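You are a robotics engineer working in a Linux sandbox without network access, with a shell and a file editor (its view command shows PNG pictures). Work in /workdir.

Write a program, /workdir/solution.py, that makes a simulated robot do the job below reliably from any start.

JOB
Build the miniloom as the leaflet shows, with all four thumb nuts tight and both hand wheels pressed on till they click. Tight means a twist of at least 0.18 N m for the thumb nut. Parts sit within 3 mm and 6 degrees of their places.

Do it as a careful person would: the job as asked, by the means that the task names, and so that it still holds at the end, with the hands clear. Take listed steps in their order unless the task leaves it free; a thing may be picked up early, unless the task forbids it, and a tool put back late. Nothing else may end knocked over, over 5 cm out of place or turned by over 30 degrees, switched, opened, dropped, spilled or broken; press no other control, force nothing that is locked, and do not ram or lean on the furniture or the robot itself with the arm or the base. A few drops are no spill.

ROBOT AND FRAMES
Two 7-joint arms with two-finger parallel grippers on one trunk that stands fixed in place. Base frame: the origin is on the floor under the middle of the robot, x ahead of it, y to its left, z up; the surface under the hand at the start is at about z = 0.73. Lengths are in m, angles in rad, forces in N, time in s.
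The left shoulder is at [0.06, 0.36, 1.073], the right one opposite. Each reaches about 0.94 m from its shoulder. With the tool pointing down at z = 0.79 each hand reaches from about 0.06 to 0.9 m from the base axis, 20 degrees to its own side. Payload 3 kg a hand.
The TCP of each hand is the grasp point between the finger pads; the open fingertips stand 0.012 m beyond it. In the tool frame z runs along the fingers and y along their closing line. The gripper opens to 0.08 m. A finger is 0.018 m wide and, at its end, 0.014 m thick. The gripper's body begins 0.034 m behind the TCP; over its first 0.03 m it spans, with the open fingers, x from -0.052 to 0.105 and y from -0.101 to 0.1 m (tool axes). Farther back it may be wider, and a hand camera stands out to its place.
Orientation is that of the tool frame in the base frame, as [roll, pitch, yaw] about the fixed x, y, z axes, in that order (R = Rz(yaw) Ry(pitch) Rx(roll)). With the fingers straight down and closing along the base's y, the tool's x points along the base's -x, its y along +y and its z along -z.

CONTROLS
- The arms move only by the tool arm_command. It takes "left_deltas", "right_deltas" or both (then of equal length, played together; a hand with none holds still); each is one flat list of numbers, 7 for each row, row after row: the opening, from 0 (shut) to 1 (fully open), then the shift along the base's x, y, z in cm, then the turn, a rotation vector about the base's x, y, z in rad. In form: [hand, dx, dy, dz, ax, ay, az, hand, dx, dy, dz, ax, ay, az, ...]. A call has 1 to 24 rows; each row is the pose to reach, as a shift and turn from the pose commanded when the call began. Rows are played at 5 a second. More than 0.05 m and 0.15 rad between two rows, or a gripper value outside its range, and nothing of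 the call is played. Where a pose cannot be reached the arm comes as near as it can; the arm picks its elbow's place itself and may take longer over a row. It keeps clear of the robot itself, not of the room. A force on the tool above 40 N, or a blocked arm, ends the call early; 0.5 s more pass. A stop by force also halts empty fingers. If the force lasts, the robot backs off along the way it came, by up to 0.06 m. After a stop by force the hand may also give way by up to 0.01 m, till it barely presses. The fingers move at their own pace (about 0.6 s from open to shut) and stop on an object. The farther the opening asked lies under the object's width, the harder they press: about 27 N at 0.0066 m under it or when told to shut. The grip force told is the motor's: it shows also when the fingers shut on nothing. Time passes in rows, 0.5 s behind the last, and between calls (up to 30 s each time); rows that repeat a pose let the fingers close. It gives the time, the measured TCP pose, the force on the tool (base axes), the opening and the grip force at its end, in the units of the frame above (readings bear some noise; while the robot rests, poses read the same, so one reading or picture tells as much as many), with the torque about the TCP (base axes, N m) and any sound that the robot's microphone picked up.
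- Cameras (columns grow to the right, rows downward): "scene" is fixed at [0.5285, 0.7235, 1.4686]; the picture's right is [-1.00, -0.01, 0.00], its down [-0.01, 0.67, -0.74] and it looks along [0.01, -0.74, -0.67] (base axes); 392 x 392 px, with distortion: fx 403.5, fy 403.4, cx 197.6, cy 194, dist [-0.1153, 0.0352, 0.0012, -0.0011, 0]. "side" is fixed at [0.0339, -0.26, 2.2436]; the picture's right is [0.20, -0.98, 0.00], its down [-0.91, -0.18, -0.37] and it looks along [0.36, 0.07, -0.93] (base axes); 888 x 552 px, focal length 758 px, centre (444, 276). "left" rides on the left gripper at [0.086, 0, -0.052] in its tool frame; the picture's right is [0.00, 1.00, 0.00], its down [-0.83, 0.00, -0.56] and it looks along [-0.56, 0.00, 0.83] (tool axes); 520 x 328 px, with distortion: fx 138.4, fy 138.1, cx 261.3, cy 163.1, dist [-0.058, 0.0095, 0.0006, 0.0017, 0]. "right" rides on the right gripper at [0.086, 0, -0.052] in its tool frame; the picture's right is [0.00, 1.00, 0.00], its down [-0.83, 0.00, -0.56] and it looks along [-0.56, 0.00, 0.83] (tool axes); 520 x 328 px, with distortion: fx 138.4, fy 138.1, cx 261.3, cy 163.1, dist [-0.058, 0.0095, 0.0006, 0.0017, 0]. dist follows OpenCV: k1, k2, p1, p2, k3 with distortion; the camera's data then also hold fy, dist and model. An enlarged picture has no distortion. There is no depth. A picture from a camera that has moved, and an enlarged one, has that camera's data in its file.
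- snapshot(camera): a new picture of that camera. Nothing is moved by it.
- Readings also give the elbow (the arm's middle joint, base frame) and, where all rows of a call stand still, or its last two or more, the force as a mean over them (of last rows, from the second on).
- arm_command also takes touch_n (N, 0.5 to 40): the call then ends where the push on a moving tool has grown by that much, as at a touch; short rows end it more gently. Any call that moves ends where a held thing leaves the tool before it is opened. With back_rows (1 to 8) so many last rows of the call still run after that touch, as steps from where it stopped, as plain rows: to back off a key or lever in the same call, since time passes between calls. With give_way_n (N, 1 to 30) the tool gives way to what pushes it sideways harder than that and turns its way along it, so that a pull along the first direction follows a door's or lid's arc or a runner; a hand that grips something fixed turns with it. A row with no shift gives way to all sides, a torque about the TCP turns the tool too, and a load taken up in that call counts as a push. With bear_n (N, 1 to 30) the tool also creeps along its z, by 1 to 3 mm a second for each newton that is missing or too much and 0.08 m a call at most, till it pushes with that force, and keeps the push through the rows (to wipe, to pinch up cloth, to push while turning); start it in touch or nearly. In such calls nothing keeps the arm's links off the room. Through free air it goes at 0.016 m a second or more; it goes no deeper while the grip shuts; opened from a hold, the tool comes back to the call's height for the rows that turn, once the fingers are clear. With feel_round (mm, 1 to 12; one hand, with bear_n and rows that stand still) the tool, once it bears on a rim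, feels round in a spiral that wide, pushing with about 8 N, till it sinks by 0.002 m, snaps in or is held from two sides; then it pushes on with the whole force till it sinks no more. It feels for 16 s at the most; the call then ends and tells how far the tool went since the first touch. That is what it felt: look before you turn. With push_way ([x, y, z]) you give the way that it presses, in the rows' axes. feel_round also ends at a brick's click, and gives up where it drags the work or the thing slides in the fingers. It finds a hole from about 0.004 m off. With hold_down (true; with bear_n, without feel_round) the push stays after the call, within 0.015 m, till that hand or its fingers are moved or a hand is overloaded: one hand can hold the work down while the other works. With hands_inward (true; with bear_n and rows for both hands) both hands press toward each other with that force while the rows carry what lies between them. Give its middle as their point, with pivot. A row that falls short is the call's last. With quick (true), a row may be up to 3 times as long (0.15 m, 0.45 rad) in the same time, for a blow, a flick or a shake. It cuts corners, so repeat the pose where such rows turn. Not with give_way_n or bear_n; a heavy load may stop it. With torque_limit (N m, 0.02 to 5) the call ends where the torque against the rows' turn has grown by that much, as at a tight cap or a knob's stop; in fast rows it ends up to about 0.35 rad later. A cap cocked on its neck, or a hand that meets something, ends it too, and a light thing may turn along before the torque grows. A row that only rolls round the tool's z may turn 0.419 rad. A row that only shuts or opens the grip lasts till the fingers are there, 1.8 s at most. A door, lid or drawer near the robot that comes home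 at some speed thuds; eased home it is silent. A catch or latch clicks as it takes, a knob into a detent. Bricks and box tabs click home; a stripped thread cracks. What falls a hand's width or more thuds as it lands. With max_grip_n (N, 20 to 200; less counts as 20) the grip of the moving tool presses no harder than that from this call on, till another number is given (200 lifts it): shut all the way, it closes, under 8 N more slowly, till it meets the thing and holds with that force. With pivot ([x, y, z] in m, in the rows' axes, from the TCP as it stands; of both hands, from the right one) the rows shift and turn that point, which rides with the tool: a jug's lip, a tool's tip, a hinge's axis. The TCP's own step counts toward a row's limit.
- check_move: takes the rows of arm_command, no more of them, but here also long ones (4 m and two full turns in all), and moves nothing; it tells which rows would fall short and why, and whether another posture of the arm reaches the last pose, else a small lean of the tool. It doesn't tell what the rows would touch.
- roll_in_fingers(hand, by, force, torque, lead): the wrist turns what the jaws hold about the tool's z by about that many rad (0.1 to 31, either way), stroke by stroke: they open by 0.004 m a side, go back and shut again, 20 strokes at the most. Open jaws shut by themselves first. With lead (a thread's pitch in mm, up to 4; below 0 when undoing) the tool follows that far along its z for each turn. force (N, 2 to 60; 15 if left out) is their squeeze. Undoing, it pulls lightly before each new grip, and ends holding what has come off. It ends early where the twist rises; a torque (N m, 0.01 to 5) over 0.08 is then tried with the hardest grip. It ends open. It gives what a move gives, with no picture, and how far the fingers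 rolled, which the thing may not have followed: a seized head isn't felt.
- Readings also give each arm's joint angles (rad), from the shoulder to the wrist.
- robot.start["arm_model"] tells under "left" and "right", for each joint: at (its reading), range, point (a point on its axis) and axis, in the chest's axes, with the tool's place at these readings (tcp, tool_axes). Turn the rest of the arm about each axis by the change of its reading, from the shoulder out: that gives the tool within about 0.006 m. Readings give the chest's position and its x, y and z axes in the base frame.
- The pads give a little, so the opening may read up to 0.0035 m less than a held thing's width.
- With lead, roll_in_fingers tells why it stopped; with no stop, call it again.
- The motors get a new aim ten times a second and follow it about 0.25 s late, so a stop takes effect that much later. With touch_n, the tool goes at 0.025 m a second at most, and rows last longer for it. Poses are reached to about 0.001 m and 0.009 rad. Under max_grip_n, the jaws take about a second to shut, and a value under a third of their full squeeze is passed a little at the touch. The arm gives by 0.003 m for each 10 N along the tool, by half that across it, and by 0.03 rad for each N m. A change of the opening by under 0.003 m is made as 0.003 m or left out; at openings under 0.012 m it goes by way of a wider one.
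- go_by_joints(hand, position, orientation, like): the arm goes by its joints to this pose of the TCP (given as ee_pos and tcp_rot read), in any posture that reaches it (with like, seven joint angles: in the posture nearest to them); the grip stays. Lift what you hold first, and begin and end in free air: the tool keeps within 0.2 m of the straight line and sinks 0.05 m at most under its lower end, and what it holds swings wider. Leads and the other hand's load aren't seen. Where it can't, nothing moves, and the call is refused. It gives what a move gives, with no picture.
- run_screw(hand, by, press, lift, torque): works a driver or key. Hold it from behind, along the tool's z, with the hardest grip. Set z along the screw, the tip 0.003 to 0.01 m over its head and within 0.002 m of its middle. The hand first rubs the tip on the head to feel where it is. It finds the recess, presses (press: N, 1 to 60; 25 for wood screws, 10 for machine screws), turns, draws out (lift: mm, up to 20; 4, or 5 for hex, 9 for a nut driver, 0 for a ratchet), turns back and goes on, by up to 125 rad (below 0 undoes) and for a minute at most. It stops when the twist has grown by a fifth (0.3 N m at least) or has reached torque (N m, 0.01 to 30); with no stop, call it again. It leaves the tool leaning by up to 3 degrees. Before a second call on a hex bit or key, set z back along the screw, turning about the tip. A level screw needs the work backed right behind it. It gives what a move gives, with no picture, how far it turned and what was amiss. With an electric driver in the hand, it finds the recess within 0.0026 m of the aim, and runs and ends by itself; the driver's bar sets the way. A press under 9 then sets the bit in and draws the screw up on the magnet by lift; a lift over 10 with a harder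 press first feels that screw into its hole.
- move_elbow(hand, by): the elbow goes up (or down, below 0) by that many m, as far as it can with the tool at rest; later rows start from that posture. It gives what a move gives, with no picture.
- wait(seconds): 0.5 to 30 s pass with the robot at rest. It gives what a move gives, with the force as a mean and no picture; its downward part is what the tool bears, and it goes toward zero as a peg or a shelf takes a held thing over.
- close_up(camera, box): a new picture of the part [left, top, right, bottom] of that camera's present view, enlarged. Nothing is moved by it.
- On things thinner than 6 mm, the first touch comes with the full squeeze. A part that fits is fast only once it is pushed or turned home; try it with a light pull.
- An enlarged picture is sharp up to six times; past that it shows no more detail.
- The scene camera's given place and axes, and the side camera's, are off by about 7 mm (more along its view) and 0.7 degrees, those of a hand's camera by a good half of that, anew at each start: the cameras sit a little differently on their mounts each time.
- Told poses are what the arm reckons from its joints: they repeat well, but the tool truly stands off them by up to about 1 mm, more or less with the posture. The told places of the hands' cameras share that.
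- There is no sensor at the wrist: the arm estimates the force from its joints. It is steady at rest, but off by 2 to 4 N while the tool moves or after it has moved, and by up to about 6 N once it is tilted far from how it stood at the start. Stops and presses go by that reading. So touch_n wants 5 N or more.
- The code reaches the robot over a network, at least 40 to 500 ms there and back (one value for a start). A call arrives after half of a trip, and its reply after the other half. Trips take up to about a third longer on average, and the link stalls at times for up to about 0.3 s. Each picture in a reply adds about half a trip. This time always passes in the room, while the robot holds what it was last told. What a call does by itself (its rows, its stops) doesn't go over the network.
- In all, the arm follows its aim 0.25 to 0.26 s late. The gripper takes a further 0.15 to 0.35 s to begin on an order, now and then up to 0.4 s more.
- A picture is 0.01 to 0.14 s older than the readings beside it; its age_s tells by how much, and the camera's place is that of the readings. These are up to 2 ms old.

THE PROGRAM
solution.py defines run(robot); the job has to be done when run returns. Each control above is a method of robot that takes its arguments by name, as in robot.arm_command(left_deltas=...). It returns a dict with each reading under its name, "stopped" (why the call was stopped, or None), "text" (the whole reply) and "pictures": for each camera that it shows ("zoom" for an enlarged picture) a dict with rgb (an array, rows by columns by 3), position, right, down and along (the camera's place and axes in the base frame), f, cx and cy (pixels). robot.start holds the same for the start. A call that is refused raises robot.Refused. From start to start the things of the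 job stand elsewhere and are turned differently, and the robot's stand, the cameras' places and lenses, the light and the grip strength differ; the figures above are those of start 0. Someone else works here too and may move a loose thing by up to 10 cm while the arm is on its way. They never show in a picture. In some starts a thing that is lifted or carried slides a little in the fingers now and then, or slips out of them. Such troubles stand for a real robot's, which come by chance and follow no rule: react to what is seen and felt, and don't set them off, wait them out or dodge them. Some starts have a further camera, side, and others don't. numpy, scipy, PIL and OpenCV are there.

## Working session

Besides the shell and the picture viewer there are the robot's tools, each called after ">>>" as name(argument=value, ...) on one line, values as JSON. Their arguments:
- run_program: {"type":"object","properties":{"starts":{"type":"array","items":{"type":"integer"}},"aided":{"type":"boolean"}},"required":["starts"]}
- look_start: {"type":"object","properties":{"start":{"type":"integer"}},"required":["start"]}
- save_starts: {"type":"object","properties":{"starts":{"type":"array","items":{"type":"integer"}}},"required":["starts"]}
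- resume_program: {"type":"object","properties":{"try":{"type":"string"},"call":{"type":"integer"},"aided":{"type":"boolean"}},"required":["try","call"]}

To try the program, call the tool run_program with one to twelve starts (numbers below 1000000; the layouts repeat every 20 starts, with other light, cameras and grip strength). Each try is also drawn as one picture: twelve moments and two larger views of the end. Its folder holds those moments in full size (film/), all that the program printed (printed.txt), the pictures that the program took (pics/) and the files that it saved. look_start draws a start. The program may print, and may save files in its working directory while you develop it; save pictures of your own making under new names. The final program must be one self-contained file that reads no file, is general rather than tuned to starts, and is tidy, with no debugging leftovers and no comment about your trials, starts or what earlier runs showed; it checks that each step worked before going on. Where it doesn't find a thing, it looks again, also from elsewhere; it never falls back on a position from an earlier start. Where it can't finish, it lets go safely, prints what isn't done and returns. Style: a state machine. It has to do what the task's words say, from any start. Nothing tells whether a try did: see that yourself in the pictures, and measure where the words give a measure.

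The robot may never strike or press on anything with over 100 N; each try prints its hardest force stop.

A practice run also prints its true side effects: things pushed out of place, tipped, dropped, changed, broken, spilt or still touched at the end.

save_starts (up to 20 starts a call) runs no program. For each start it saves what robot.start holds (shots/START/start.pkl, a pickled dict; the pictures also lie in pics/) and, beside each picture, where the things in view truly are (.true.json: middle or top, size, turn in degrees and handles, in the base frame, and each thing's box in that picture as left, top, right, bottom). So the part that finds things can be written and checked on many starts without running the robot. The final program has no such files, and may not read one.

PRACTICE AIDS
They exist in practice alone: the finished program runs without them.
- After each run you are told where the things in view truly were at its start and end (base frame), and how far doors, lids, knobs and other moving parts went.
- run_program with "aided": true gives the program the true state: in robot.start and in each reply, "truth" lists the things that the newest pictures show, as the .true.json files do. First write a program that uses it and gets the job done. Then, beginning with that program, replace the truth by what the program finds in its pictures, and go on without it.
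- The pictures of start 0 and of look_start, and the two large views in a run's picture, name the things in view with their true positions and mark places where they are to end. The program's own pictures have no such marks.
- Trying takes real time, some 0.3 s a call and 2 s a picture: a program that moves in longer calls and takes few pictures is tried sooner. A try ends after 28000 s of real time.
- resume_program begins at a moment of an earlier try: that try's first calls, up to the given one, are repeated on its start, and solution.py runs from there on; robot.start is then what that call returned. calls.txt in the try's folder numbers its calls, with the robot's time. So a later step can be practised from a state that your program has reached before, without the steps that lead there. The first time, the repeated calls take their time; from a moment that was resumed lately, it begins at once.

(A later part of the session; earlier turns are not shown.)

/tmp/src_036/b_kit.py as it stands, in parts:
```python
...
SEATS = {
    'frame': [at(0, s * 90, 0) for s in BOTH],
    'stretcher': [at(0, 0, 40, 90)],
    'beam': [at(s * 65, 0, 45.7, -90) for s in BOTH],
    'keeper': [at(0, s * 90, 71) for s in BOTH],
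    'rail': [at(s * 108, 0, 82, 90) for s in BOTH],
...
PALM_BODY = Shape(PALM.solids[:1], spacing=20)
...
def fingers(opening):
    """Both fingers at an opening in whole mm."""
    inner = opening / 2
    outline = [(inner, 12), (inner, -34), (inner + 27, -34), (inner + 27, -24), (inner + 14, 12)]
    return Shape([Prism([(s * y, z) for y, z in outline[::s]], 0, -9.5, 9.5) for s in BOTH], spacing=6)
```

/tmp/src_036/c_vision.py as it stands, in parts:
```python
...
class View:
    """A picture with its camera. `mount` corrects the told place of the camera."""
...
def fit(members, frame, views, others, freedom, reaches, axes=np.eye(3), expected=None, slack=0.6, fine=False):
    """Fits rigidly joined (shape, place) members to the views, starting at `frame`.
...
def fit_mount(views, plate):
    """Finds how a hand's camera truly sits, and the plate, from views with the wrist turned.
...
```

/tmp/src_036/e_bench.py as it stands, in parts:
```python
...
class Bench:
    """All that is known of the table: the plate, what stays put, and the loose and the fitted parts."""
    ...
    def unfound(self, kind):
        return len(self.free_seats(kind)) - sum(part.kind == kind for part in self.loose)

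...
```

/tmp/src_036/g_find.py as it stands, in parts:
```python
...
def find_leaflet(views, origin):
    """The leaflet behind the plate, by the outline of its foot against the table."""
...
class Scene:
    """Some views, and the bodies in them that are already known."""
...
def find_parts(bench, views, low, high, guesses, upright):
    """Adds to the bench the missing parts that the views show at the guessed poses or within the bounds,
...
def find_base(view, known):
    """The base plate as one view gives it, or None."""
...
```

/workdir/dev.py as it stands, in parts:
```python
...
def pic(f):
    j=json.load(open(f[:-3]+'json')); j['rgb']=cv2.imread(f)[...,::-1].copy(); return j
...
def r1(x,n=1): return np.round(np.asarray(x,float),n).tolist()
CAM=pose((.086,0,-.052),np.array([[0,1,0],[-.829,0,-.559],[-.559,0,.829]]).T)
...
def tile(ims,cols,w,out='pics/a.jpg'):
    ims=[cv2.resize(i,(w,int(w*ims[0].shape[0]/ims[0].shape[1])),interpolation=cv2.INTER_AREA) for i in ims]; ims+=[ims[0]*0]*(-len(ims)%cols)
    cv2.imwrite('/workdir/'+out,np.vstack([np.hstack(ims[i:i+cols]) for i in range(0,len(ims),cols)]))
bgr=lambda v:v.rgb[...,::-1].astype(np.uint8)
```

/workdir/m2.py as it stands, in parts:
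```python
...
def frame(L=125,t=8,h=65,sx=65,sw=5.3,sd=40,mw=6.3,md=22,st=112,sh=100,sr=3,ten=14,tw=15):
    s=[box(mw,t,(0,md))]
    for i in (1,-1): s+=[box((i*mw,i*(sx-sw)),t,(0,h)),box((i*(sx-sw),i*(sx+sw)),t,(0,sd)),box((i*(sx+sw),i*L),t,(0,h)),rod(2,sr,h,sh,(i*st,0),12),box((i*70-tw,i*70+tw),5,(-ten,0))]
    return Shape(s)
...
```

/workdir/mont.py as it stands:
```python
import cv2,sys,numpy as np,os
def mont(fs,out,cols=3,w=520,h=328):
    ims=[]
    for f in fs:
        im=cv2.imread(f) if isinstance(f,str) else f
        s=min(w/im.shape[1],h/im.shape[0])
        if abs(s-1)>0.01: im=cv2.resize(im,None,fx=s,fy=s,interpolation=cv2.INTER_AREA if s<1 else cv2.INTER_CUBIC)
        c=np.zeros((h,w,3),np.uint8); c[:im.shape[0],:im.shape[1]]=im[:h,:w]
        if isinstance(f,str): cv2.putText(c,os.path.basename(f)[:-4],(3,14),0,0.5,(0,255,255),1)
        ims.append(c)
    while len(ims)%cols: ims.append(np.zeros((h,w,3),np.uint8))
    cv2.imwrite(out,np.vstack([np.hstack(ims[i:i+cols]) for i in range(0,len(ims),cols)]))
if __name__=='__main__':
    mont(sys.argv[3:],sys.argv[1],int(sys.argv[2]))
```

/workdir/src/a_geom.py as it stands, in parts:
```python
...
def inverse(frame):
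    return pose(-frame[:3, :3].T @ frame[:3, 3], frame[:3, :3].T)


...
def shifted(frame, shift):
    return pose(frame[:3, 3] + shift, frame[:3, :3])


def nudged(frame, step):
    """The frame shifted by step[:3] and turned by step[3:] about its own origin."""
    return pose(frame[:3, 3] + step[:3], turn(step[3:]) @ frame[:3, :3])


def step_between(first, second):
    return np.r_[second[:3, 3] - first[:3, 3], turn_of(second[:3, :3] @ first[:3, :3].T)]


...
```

```bash
cd /workdir && sed -n 308,385p src/h_build.py
```

```text
        return self.plan

    # -- one transfer

    def plan(self):
        bench, kind = self.bench, self.bench.next_kind()
        self.plans, self.taken_at = self.plans + 1, None
        if kind is None or self.plans > MOST_PLANS:
            return self.finish
        if any(map(bench.unfound, SEATS)):
            if self.leads:
                return self.search
            if self.sweeps < (3 if bench.unfound(kind) else 2):
                return self.survey
        else:
            self.leads, self.guesses, self.sweeps, self.searches = [], [], 0, 0
        for part, seat, twist in itertools.product(bench.loose, bench.free_seats(kind), likenesses(kind)):
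            if part.kind == kind not in FASTENED and part.upright and part.off(bench.plate.frame @ seat @ twist) < 2:
                bench.seat(part, seat @ twist)
                return self.plan
        for part in bench.loose:
            if part.kind == kind == 'beam' and part not in self.examined:
                self.examined.append(part)
                return self.examine_beam
        self.views, self.setbacks = [], 0
        self.job = self.planner.next_transfer(kind) if any(part.kind == kind for part in bench.loose) else None
        if self.job is None and self.mishaps < MOST_MISHAPS:
            for part in [part for part in bench.loose if part.kind == kind]:
                self.lose(part)
            self.planner.barred, self.mishaps = [], self.mishaps + 5
            return self.plan
        return self.approach if self.job else self.finish

    def approach(self):
        """Goes over the part if the arm can follow the whole transfer; if not from here, perhaps from nearer by."""
        job = self.job
        arm = self.take_arm(job.hand)
        pick, place = (site.frame @ job.grasp.tool for site in (job.source, job.target))
        nearer = pose((0.45, 0.6 * pick[1, 3], TABLE_Z + 0.24), pick[:3, :3])
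        for last in (False, True):
            there = self.route(arm, arm.pose, shifted(pick, 0.07 * way_in(pick)))
            onward = self.route(arm, pick, place, inverse(job.grasp.tool))
            reached = there and arm.can_follow(there + [pick])
            if reached and onward and arm.can_follow(there + onward):
                job.part.frame, arm.opening = job.source.frame, min(job.source.opening(job.grasp), FULL_OPENING)
                self.taken_at = pick
                self.follow(arm, there, 0.045)
                return self.inspect
            way = None if last else self.route(arm, arm.pose, nearer)
            if way and arm.can_follow(way):
                self.follow(arm, way, 0.045)
        self.planner.bar(job.hand, place if reached else pick)
        return self.plan

    def inspect(self):
        """Finds the part anew from right over it, and sees whether its neighbours are still in their places."""
        job, arm, part = self.job, self.arm, self.job.part
        views = [arm.look(WIDE)] + ([] if job.kind in LONG_GRIPS else [arm.look(arm.window(part.corners))])
        bare = self.scene(views[:1], *self.bench.loose)
        gone = [other for other in self.bench.loose if other is not part and bare.support(other.kind, other.frame) < -0.5
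                and all(length(other.centre - place) > 0.01 for place in self.doubted)]
        self.doubted += [other.centre for other in gone]
        scene = self.scene(views, part)
        sighting = scene.locate(part.kind, part.frame, 5)
        if sighting.fit.count > 15 and sighting.sure < 0.45:
            gone.append(part)
        for other in gone:
            self.lose(other)
        found = sighting.frame if sighting.fit.count > 15 else part.frame
        spins = part.kind == 'nut' or part.kind == 'wheel' and not part.upright
        turned = scene.right_way_round(part.kind, sighting).frame if spins and not gone else found
        if turned[2, :3] @ found[2, :3] < -0.9 and np.abs(found[2, :3]).max() > 0.99:
            part.frame = turned
            return self.plan
        part.frame = pose(found[:3, 3], part.frame[:3, :3]) if spins else found
        job.source = self.planner.source(part)
        return self.plan if gone or job.source.gaps(job.grasp).min() < -1 * MM else self.grasp
```

```bash
cd /workdir && cat > plain.py <<'EOF'
"""views of a run without dev logs"""
from dev import *
def raw_views(run):
    d=glob.glob(f'/workdir/runs/{run}*')[0]
    calls=[int(l.split()[0]) for l in open(d+'/calls.txt') if 'close_up' in l or 'snapshot' in l]
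    fs=sorted((f for f in glob.glob(d+'/pics/*.png') if '/000_' not in f),key=lambda f:int(os.path.basename(f).split('_')[0]))
    return dict(zip(calls,fs))
def mk(f,mount=None,w=80):
    v=View(pic(f),mount); tool=v.told@inverse(CAM); v.tool=tool; v.blockers=[(fingers(w),tool),(PALM_BODY,tool)]; return v
def setup(run):
    R=raw_views(run); fs=list(R.values())
    plate=find_base(mk(fs[0]),[]); M={}; plates=[]
    for h,sub in (('right',fs[1:5]),('left',fs[5:9])):
        views=[mk(f) for f in sub]
        starts=[shifted(plate,0.012*way) for way in (0*X,X,-X,Y,-Y)]
        a,M[h],plate=max((fit_mount(views,s) for s in starts),key=lambda f:f[0]); plates.append(plate)
    bench=Bench(nudged(plates[0],step_between(*plates)/2))
    sv=[mk(f,M['left' if i<4 else 'right']) for i,f in enumerate(fs[9:19])]
    return R,M,bench,sv
EOF
cat > /tmp/a1.py <<'EOF'
from plain import *
import dev
R,M,bench,sv=setup('037_start210')
print(bench.origin[:3,3])
bench.fixed.append(find_leaflet(sv,bench.origin))
bo=Scene.best_of
def b(S,kind,frames,upright):
    x=bo(S,kind,frames,upright)
    if x: print(kind,r1([x.sure,x.fit.quality,x.fit.weakest,x.support],2),r1(x.frame[:3,3]*1e3,0),round(np.degrees(np.arctan2(x.frame[1,0],x.frame[0,0]))))
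    else: print(kind,None,[r1(f[:3,3]*1e3,0) for f in frames])
    return x
Scene.best_of=b
print(find_parts(bench,sv,-np.inf,np.inf,bench.rests,True))
print([k for k in SEATS if bench.unfound(k)])
tile([bgr(v) for v in sv[4:]],2,800)
pickle.dump(M,open('/tmp/M210.pkl','wb'))
EOF
python3 /tmp/a1.py
```

```text
[ 0.55599769 -0.03445046  0.74999965]
frame [0.91, 0.95, 0.92, 0.79] [581.0, 146.0, 746.0] 0
frame [0.95, 0.96, 0.93, 0.94] [581.0, -215.0, 746.0] 0
heddle [0.73, 0.81, 0.77, 0.52] [581.0, -438.0, 815.0] 0
heddle [0.29, 0.12, 0.11, 0.8] [358.0, -244.0, 812.0] 94
heddle [0.23, 0.0, 0.0, 0.93] [856.0, -383.0, 812.0] 90
heddle [0.23, 0.0, 0.0, 0.93] [844.0, -423.0, 812.0] -84
heddle [0.25, 0.02, 0.0, 0.93] [795.0, -408.0, 812.0] 76
beam [0.85, 0.83, 0.81, 0.93] [560.0, 316.0, 743.0] -178
beam [0.44, 0.42, 0.33, 0.56] [596.0, 270.0, 743.0] 0
beam [0.89, 0.89, 0.87, 0.92] [584.0, -271.0, 743.0] 176
stretcher [0.86, 0.86, 0.77, 0.95] [581.0, 369.0, 763.0] 0
keeper [0.93, 0.93, 0.93, 0.94] [585.0, 213.0, 735.0] 179
keeper [0.81, 0.77, 0.72, 0.97] [677.0, -359.0, 735.0] -175
rail [0.39, 0.35, 0.1, 0.74] [696.0, -378.0, 736.0] -175
rail [0.4, 0.31, 0.03, 0.97] [351.0, -341.0, 736.0] 90
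rail [0.23, 0.0, 0.0, 0.92] [905.0, -505.0, 736.0] -92
rail [0.33, 0.18, 0.06, 0.89] [550.0, -300.0, 736.0] -1
rail [0.29, 0.08, 0.08, 0.94] [493.0, -356.0, 736.0] -29
block [0.94, 0.97, 0.92, 0.91] [367.0, 74.0, 739.0] 138
block [0.93, 0.95, 0.92, 0.92] [380.0, -91.0, 739.0] -102
wheel [0.81, 0.84, 0.83, 0.75] [401.0, 344.0, 761.0] -90
wheel [0.57, 0.71, 0.62, 0.24] [401.0, -427.0, 761.0] -90
wheel [0.4, 0.47, 0.36, 0.29] [401.0, -427.0, 751.0] -103
wheel None []
wheel None []
wheel None []
nut [0.88, 0.87, 0.83, 0.93] [543.0, 409.0, 736.0] 56
nut [0.9, 0.93, 0.87, 0.88] [411.0, 226.0, 736.0] -46
nut [0.85, 0.84, 0.78, 0.92] [414.0, -174.0, 736.0] -147
nut [0.77, 0.74, 0.66, 0.93] [383.0, -314.0, 736.0] 47
heddle [0.73, 0.81, 0.77, 0.52] [581.0, -438.0, 815.0] 0
rail [0.35, 0.31, 0.08, 0.73] [656.0, -382.0, 736.0] -175
rail [0.23, 0.0, 0.0, 0.92] [906.0, -438.0, 736.0] 91
rail [0.41, 0.32, 0.03, 0.97] [351.0, -313.0, 736.0] 90
rail [0.32, 0.2, 0.06, 0.82] [540.0, -295.0, 736.0] 176
rail [0.3, 0.09, 0.07, 0.94] [499.0, -329.0, 736.0] 174
wheel None [[401.0, 344.0, 761.0]]
wheel [0.57, 0.71, 0.62, 0.24] [401.0, -427.0, 761.0] -90
wheel [0.4, 0.47, 0.36, 0.29] [401.0, -427.0, 751.0] -103
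wheel None []
wheel None []
wheel None []
[array([ 0.35122911, -0.31348704,  0.736     ]), array([ 0.40110611, -0.42722734,  0.76094744])]
['rail', 'wheel']
```

View /workdir/pics/a.jpg

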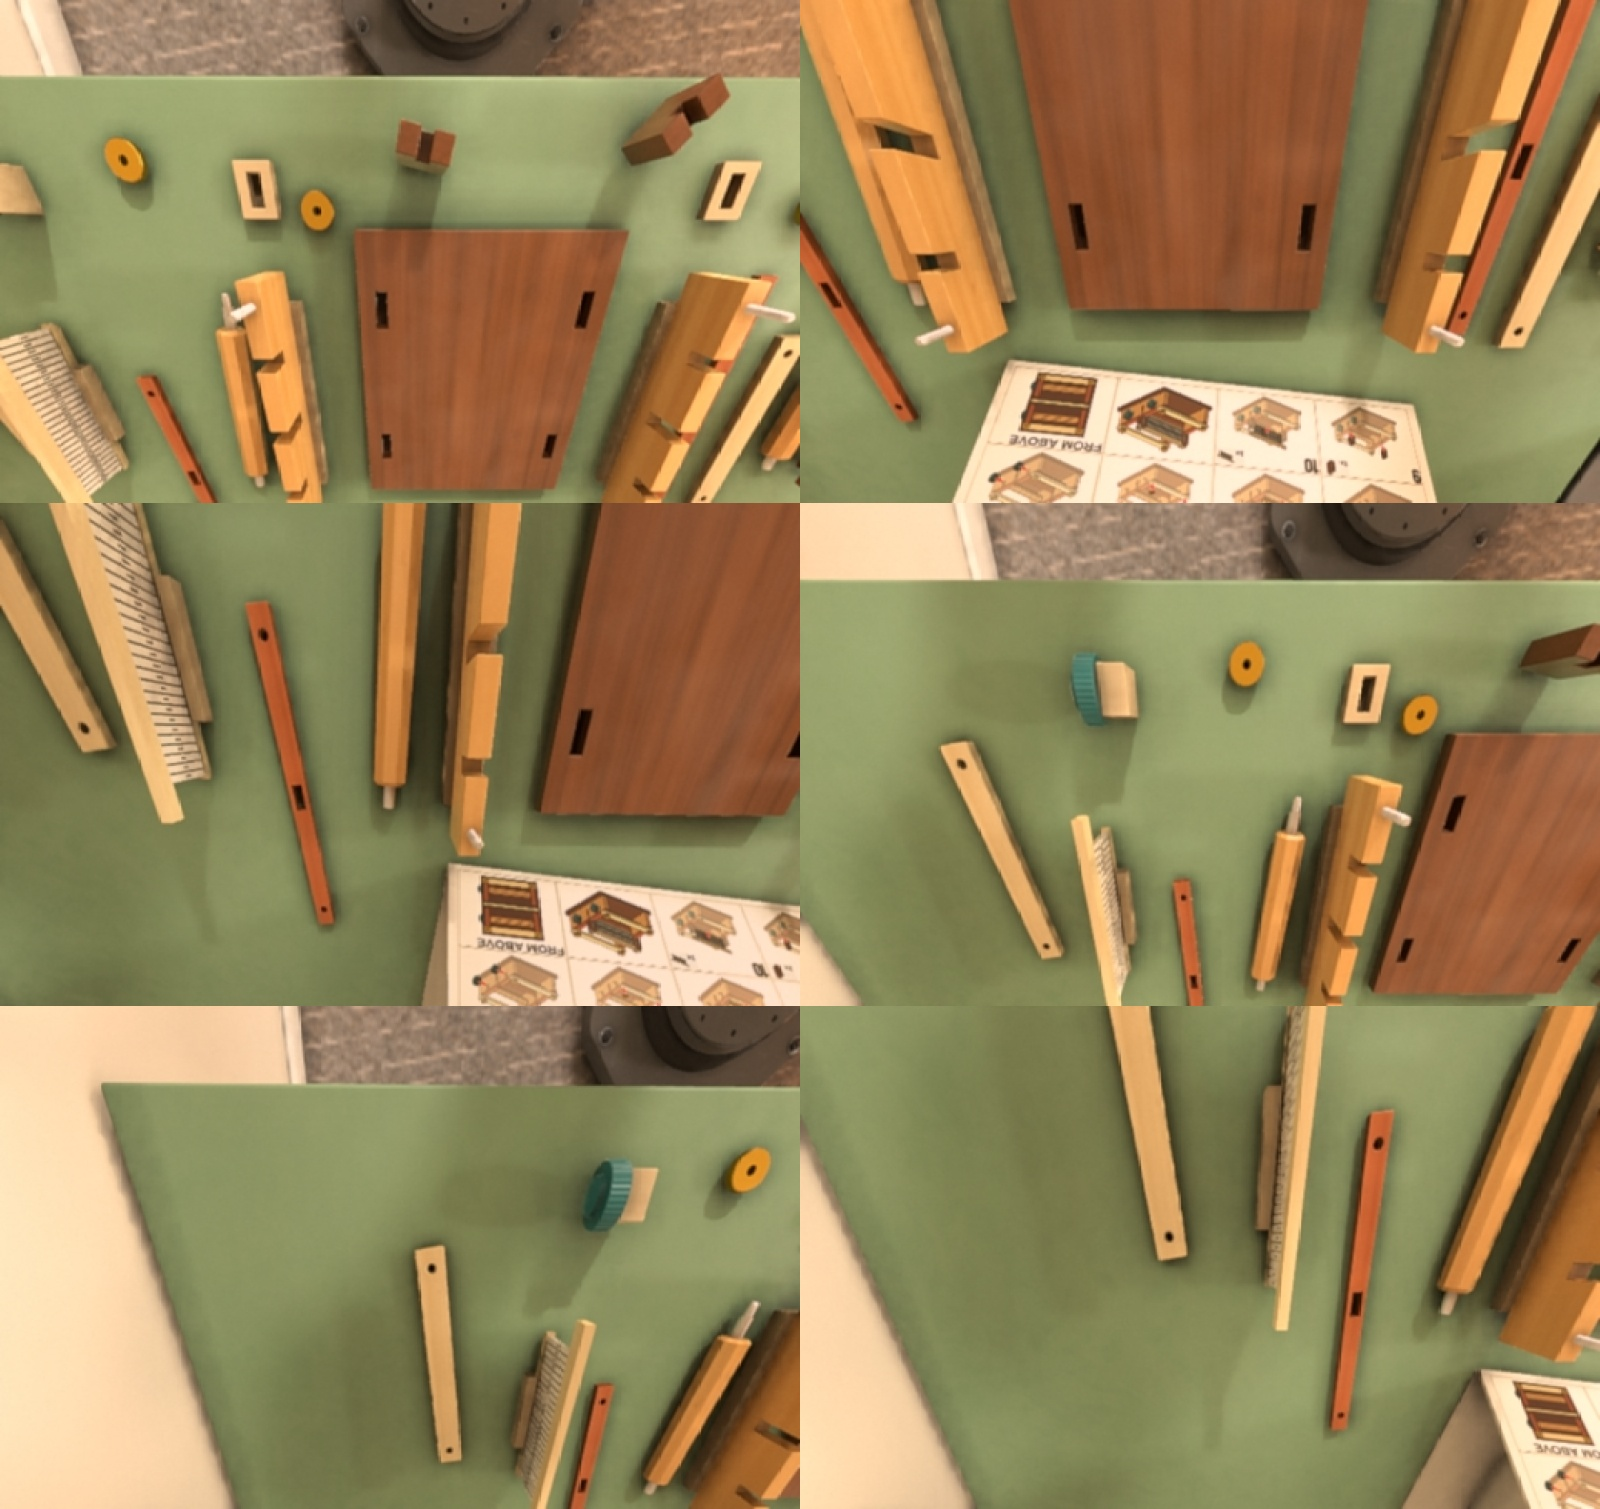

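```bash
cd /workdir && cat > /tmp/a2.py <<'EOF'
from plain import *
runs=[os.path.basename(d) for d in sorted(glob.glob('runs/0[23]*')) if os.path.basename(d)[:3] in('024','027','029','033','034','036','037')]
def raw(rgb):
    logs = np.log(cv2.GaussianBlur(rgb, (0, 0), 0.8) + 6)
    return np.dstack([logs[..., 0] - logs[..., 1], logs[..., 1] - logs[..., 2], logs[..., :2].max(-1)])
for r in runs:
    fs=list(raw_views(r).values()); out=r
    if len(fs)<19: continue
    for f in (fs[12],fs[17]):
        t=raw(pic(f)['rgb'].astype(np.float32))[::3,::3].reshape(-1,3)
        g=(t[:,0]<-0.08)&(t[:,1]>.12); G=(t[:,1]-1.3*t[:,0]>.35)&(t[:,0]<.03)
        out+=f"  | {g.mean():.2f} {G.mean():.2f} {r1(np.median(t[G],0),2)} d {r1(np.median(t[g],0)-np.median(t[G],0),2)}"
    print(out)
EOF
python3 /tmp/a2.py 2>&1 | cut -c1-170
```

```text
024_start33  | 0.45 0.43 [-0.14, 0.21, 5.34] d [0.0, -0.0, 0.03]  | 0.58 0.59 [-0.23, 0.21, 4.86] d [0.0, 0.0, 0.0]
024_start34  | 0.43 0.42 [-0.15, 0.27, 5.29] d [0.0, -0.0, 0.02]  | 0.42 0.53 [-0.1, 0.32, 5.2] d [-0.0, 0.0, 0.0]
024_start35  | 0.49 0.46 [-0.17, 0.24, 5.24] d [0.0, -0.0, 0.01]  | 0.54 0.54 [-0.16, 0.29, 5.11] d [0.0, -0.0, 0.0]
024_start36  | 0.41 0.32 [-0.12, 0.26, 4.91] d [0.01, -0.02, 0.1]  | 0.56 0.54 [-0.16, 0.27, 4.94] d [0.0, -0.0, 0.01]
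024_start37  | 0.45 0.38 [-0.17, 0.22, 5.24] d [0.01, -0.01, 0.05]  | 0.54 0.55 [-0.18, 0.25, 5.21] d [0.0, -0.0, 0.0]
024_start38  | 0.32 0.41 [-0.09, 0.31, 5.2] d [-0.01, 0.0, 0.01]  | 0.51 0.53 [-0.15, 0.32, 5.09] d [-0.0, -0.0, 0.01]
024_start39  | 0.48 0.46 [-0.15, 0.26, 5.22] d [0.0, -0.0, 0.01]  | 0.53 0.52 [-0.18, 0.27, 5.15] d [0.0, -0.0, 0.01]
024_start40  | 0.46 0.40 [-0.13, 0.26, 5.05] d [0.01, -0.01, 0.04]  | 0.55 0.55 [-0.15, 0.29, 5.1] d [0.0, -0.0, 0.0]
024_start41  | 0.51 0.51 [-0.15, 0.28, 5.15] d [-0.0, -0.0, 0.0]  | 0.54 0.55 [-0.15, 0.32, 4.86] d [-0.0, -0.0, 0.01]
024_start42  | 0.45 0.44 [-0.12, 0.28, 5.23] d [0.0, -0.01, 0.03]  | 0.57 0.58 [-0.19, 0.33, 5.01] d [-0.0, -0.0, 0.0]
024_start43  | 0.49 0.49 [-0.16, 0.26, 5.18] d [0.0, -0.0, 0.02]  | 0.54 0.55 [-0.15, 0.31, 5.01] d [-0.0, -0.0, 0.0]
024_start44  | 0.49 0.50 [-0.14, 0.27, 5.11] d [-0.0, -0.0, 0.02]  | 0.58 0.59 [-0.18, 0.32, 4.9] d [-0.0, -0.0, 0.0]
027_start49  | 0.50 0.49 [-0.19, 0.21, 5.23] d [0.0, -0.0, 0.01]  | 0.53 0.53 [-0.17, 0.24, 5.15] d [0.0, -0.0, 0.0]
027_start50  | 0.40 0.35 [-0.13, 0.26, 5.12] d [0.01, -0.01, 0.05]  | 0.55 0.53 [-0.17, 0.26, 5.04] d [0.0, -0.0, 0.0]
027_start51  | 0.45 0.36 [-0.16, 0.22, 5.24] d [0.02, -0.01, 0.07]  | 0.52 0.49 [-0.19, 0.23, 5.06] d [0.0, -0.0, 0.01]
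027_start52  | 0.49 0.49 [-0.16, 0.23, 5.13] d [0.0, -0.0, 0.01]  | 0.56 0.57 [-0.2, 0.28, 4.96] d [0.0, -0.0, 0.0]
027_start53  | 0.42 0.39 [-0.2, 0.18, 5.32] d [0.01, -0.0, 0.03]  | 0.48 0.60 [-0.35, 0.15, 5.25] d [-0.0, 0.01, -0.01]
027_start54  | 0.49 0.48 [-0.15, 0.26, 5.2] d [0.0, -0.0, 0.01]  | 0.54 0.52 [-0.17, 0.26, 5.09] d [0.0, -0.0, 0.01]
027_start55  | 0.44 0.36 [-0.15, 0.24, 5.26] d [0.01, -0.01, 0.03]  | 0.54 0.52 [-0.18, 0.25, 5.17] d [0.0, -0.0, 0.01]
027_start56  | 0.47 0.37 [-0.18, 0.19, 5.18] d [0.01, -0.01, 0.05]  | 0.57 0.53 [-0.18, 0.25, 4.88] d [0.0, -0.0, 0.01]
027_start57  | 0.46 0.43 [-0.14, 0.24, 5.16] d [0.0, -0.01, 0.03]  | 0.53 0.49 [-0.15, 0.26, 4.87] d [0.0, -0.0, 0.01]
027_start58  | 0.51 0.51 [-0.19, 0.21, 5.2] d [0.0, -0.0, 0.01]  | 0.55 0.55 [-0.19, 0.28, 4.9] d [0.0, -0.0, 0.0]
027_start59  | 0.48 0.42 [-0.16, 0.23, 5.21] d [0.01, -0.01, 0.02]  | 0.57 0.56 [-0.19, 0.27, 5.23] d [0.0, -0.0, 0.0]
027_start63  | 0.47 0.37 [-0.18, 0.2, 5.18] d [0.01, -0.01, 0.04]  | 0.52 0.51 [-0.21, 0.2, 5.1] d [0.0, -0.0, 0.0]
029_start60  | 0.47 0.43 [-0.18, 0.21, 5.31] d [0.01, -0.01, 0.03]  | 0.54 0.52 [-0.21, 0.23, 4.9] d [0.0, -0.0, 0.0]
029_start61  | 0.50 0.45 [-0.16, 0.22, 5.32] d [0.01, -0.01, 0.02]  | 0.61 0.62 [-0.21, 0.28, 5.04] d [0.0, -0.0, 0.0]
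029_start62  | 0.27 0.48 [-0.08, 0.33, 5.18] d [-0.01, -0.01, 0.05]  | 0.50 0.53 [-0.12, 0.33, 4.96] d [-0.0, -0.0, 0.01]
029_start64  | 0.44 0.43 [-0.13, 0.28, 5.13] d [0.0, -0.01, 0.02]  | 0.54 0.55 [-0.16, 0.32, 4.84] d [-0.0, -0.0, 0.0]
029_start65  | 0.45 0.33 [-0.16, 0.23, 5.12] d [0.02, -0.02, 0.1]  | 0.57 0.55 [-0.15, 0.27, 5.13] d [0.0, -0.0, 0.0]
029_start66  | 0.29 0.30 [-0.21, 0.27, 4.84] d [-0.0, -0.0, 0.0]  | 0.55 0.56 [-0.18, 0.28, 4.76] d [-0.0, -0.0, 0.0]
029_start67  | 0.44 0.41 [-0.14, 0.27, 5.03] d [0.01, -0.01, 0.03]  | 0.51 0.53 [-0.13, 0.31, 4.94] d [-0.0, -0.0, 0.01]
029_start68  | 0.46 0.43 [-0.17, 0.24, 5.3] d [0.0, -0.01, 0.04]  | 0.53 0.52 [-0.21, 0.25, 4.99] d [0.0, -0.0, 0.0]
029_start74  | 0.45 0.42 [-0.17, 0.23, 5.23] d [0.0, -0.0, 0.01]  | 0.59 0.59 [-0.18, 0.28, 5.08] d [0.0, -0.0, 0.0]
029_start77  | 0.47 0.47 [-0.17, 0.25, 5.16] d [0.0, -0.0, 0.01]  | 0.54 0.55 [-0.19, 0.31, 5.03] d [-0.0, -0.0, 0.0]
029_start78  | 0.42 0.41 [-0.11, 0.28, 5.14] d [0.0, -0.01, 0.04]  | 0.52 0.53 [-0.14, 0.32, 4.95] d [-0.0, -0.0, 0.01]
029_start83  | 0.47 0.47 [-0.16, 0.24, 5.1] d [0.0, -0.0, 0.01]  | 0.55 0.55 [-0.16, 0.29, 4.88] d [0.0, -0.0, 0.0]
033_start101  | 0.47 0.46 [-0.15, 0.26, 5.12] d [0.0, -0.0, 0.01]  | 0.55 0.56 [-0.19, 0.3, 4.92] d [0.0, -0.0, 0.0]
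033_start103  | 0.34 0.32 [-0.15, 0.25, 5.38] d [0.0, -0.0, 0.02]  | 0.45 0.47 [-0.11, 0.3, 4.93] d [-0.0, -0.0, 0.0]
033_start107  | 0.47 0.46 [-0.19, 0.23, 5.24] d [0.0, -0.0, 0.01]  | 0.55 0.55 [-0.15, 0.3, 5.1] d [0.0, -0.0, 0.01]
033_start109  | 0.49 0.49 [-0.17, 0.24, 5.27] d [0.0, -0.01, 0.02]  | 0.55 0.56 [-0.21, 0.34, 5.14] d [-0.0, -0.0, 0.0]
033_start110  | 0.48 0.45 [-0.19, 0.24, 5.2] d [0.0, -0.01, 0.03]  | 0.59 0.60 [-0.19, 0.29, 5.15] d [-0.0, -0.0, 0.0]
033_start111  | 0.48 0.48 [-0.17, 0.24, 5.2] d [0.0, -0.0, 0.01]  | 0.58 0.58 [-0.21, 0.26, 5.05] d [0.0, -0.0, 0.0]
033_start112  | 0.46 0.43 [-0.19, 0.17, 5.26] d [0.0, -0.0, 0.01]  | 0.58 0.56 [-0.18, 0.23, 5.13] d [0.0, -0.0, 0.0]
033_start113  | 0.47 0.47 [-0.16, 0.23, 5.19] d [0.0, -0.0, 0.01]  | 0.56 0.56 [-0.2, 0.25, 4.97] d [0.0, -0.0, 0.0]
033_start115  | 0.45 0.39 [-0.15, 0.25, 5.2] d [0.01, -0.01, 0.03]  | 0.54 0.54 [-0.19, 0.27, 4.98] d [0.0, -0.0, 0.0]
033_start116  | 0.47 0.48 [-0.17, 0.23, 5.12] d [0.0, -0.0, 0.01]  | 0.55 0.56 [-0.21, 0.27, 4.94] d [0.0, -0.0, 0.0]
033_start117  | 0.46 0.42 [-0.15, 0.23, 5.24] d [0.0, -0.01, 0.03]  | 0.57 0.58 [-0.18, 0.29, 4.95] d [0.0, -0.0, 0.0]
033_start119  | 0.49 0.48 [-0.21, 0.21, 5.27] d [0.0, -0.0, 0.0]  | 0.54 0.59 [-0.33, 0.19, 4.97] d [-0.0, 0.0, -0.0]
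034_start120  | 0.07 0.22 [-0.07, 0.3, 4.81] d [-0.01, 0.0, 0.01]  | 0.58 0.56 [-0.18, 0.26, 4.98] d [0.0, -0.0, 0.0]
034_start121  | 0.30 0.49 [-0.09, 0.33, 5.05] d [-0.01, -0.01, 0.12]  | 0.54 0.55 [-0.16, 0.32, 4.92] d [-0.0, -0.0, 0.01]
034_start122  | 0.47 0.47 [-0.16, 0.26, 5.04] d [0.0, -0.0, 0.01]  | 0.52 0.53 [-0.17, 0.31, 5.0] d [-0.0, -0.0, 0.0]
034_start123  | 0.50 0.45 [-0.19, 0.24, 5.22] d [0.01, -0.01, 0.03]  | 0.53 0.53 [-0.18, 0.28, 5.07] d [0.0, -0.0, 0.0]
034_start124  | 0.47 0.49 [-0.23, 0.18, 5.13] d [-0.0, 0.0, -0.0]  | 0.56 0.54 [-0.16, 0.29, 4.95] d [0.0, -0.0, 0.01]
034_start125  | 0.47 0.46 [-0.19, 0.23, 4.96] d [0.0, -0.0, 0.01]  | 0.55 0.56 [-0.16, 0.27, 4.91] d [0.0, -0.0, 0.0]
034_start126  | 0.49 0.42 [-0.17, 0.25, 5.19] d [0.01, -0.01, 0.04]  | 0.57 0.57 [-0.23, 0.25, 5.14] d [0.0, -0.0, 0.0]
034_start127  | 0.49 0.49 [-0.14, 0.24, 5.19] d [0.0, -0.0, 0.01]  | 0.57 0.57 [-0.23, 0.21, 5.07] d [0.0, -0.0, 0.0]
034_start128  | 0.48 0.42 [-0.17, 0.22, 4.96] d [0.01, -0.01, 0.06]  | 0.51 0.51 [-0.2, 0.25, 4.97] d [0.0, -0.0, 0.0]
034_start131  | 0.43 0.40 [-0.14, 0.27, 5.17] d [0.0, -0.01, 0.03]  | 0.55 0.55 [-0.18, 0.3, 4.94] d [0.0, -0.0, 0.0]
034_start143  | 0.40 0.31 [-0.14, 0.25, 5.15] d [0.01, -0.01, 0.04]  | 0.54 0.54 [-0.14, 0.27, 5.19] d [0.0, -0.0, 0.0]
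034_start147  | 0.31 0.30 [-0.12, 0.26, 5.18] d [0.0, -0.01, 0.06]  | 0.56 0.55 [-0.14, 0.3, 4.91] d [0.0, -0.0, 0.01]
036_start129  | 0.47 0.45 [-0.14, 0.25, 5.04] d [0.0, -0.01, 0.02]  | 0.56 0.56 [-0.18, 0.26, 4.83] d [0.0, -0.0, 0.01]
036_start130  | 0.47 0.40 [-0.16, 0.23, 5.29] d [0.01, -0.01, 0.04]  | 0.61 0.59 [-0.16, 0.28, 5.08] d [0.0, -0.0, 0.01]
036_start132  | 0.45 0.41 [-0.16, 0.23, 5.16] d [0.0, -0.01, 0.03]  | 0.52 0.51 [-0.15, 0.3, 4.99] d [0.0, -0.0, 0.0]
036_start133  | 0.42 0.44 [-0.12, 0.3, 4.99] d [-0.0, -0.01, 0.02]  | 0.54 0.56 [-0.17, 0.33, 5.0] d [-0.0, -0.0, 0.0]
036_start134  | 0.42 0.40 [-0.2, 0.19, 5.35] d [0.01, -0.0, 0.01]  | 0.53 0.50 [-0.17, 0.23, 5.1] d [0.0, -0.0, 0.01]
036_start135  | 0.33 0.48 [-0.09, 0.34, 5.25] d [-0.01, -0.01, 0.04]  | 0.57 0.58 [-0.18, 0.28, 5.06] d [0.0, -0.0, 0.01]
036_start136  | 0.46 0.40 [-0.14, 0.26, 5.16] d [0.01, -0.01, 0.05]  | 0.56 0.56 [-0.2, 0.29, 4.96] d [0.0, -0.0, 0.0]
036_start137  | 0.48 0.49 [-0.19, 0.25, 5.1] d [0.0, -0.0, 0.01]  | 0.58 0.59 [-0.14, 0.3, 4.99] d [-0.0, -0.0, 0.01]
036_start138  | 0.50 0.50 [-0.16, 0.28, 5.1] d [0.0, -0.0, 0.01]  | 0.55 0.57 [-0.16, 0.33, 4.82] d [-0.0, -0.0, 0.0]
036_start140  | 0.53 0.53 [-0.25, 0.21, 5.12] d [0.0, -0.0, 0.0]  | 0.55 0.56 [-0.16, 0.33, 4.97] d [-0.0, -0.0, 0.0]
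036_start163  | 0.47 0.39 [-0.18, 0.21, 5.22] d [0.01, -0.01, 0.04]  | 0.53 0.52 [-0.18, 0.25, 5.07] d [0.0, -0.0, 0.0]
036_start183  | 0.48 0.36 [-0.14, 0.23, 5.19] d [0.01, -0.02, 0.06]  | 0.54 0.55 [-0.13, 0.3, 4.98] d [-0.0, -0.0, 0.0]
037_start200  | 0.48 0.47 [-0.19, 0.19, 5.06] d [0.0, -0.0, 0.02]  | 0.55 0.55 [-0.16, 0.3, 4.85] d [0.0, -0.0, 0.0]
037_start201  | 0.50 0.50 [-0.18, 0.23, 5.06] d [0.0, -0.0, 0.0]  | 0.54 0.56 [-0.13, 0.34, 4.82] d [-0.0, -0.0, 0.01]
037_start202  | 0.46 0.42 [-0.14, 0.26, 5.05] d [0.0, -0.01, 0.03]  | 0.55 0.56 [-0.16, 0.32, 4.93] d [-0.0, -0.0, 0.0]
037_start203  | 0.48 0.48 [-0.2, 0.21, 5.23] d [0.0, -0.0, 0.0]  | 0.55 0.55 [-0.24, 0.22, 5.08] d [0.0, -0.0, 0.0]
037_start204  | 0.47 0.43 [-0.19, 0.19, 5.2] d [0.0, -0.0, 0.03]  | 0.56 0.51 [-0.17, 0.26, 5.06] d [0.0, -0.0, 0.01]
037_start205  | 0.43 0.42 [-0.12, 0.29, 5.12] d [0.0, -0.01, 0.05]  | 0.54 0.52 [-0.19, 0.25, 5.02] d [0.0, -0.0, 0.0]
037_start206  | 0.48 0.49 [-0.19, 0.27, 4.94] d [-0.0, -0.0, 0.01]  | 0.48 0.53 [-0.11, 0.34, 5.02] d [-0.0, -0.0, 0.03]
037_start207  | 0.51 0.52 [-0.2, 0.23, 4.99] d [0.0, -0.0, 0.01]  | 0.57 0.58 [-0.21, 0.27, 5.02] d [0.0, -0.0, 0.0]
037_start208  | 0.44 0.40 [-0.12, 0.27, 5.04] d [0.0, -0.01, 0.06]  | 0.58 0.57 [-0.19, 0.27, 4.93] d [0.0, -0.0, 0.0]
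037_start209  | 0.44 0.45 [-0.16, 0.26, 5.24] d [-0.0, -0.0, 0.01]  | 0.55 0.56 [-0.15, 0.3, 5.18] d [-0.0, -0.0, 0.01]
037_start210  | 0.43 0.45 [-0.15, 0.33, 5.18] d [-0.0, -0.0, 0.02]  | 0.01 0.54 [-0.04, 0.4, 4.96] d [-0.33, -0.18, -0.48]
037_start219  | 0.49 0.48 [-0.16, 0.26, 5.15] d [0.0, -0.0, 0.01]  | 0.57 0.58 [-0.18, 0.31, 5.0] d [-0.0, -0.0, 0.0]
```

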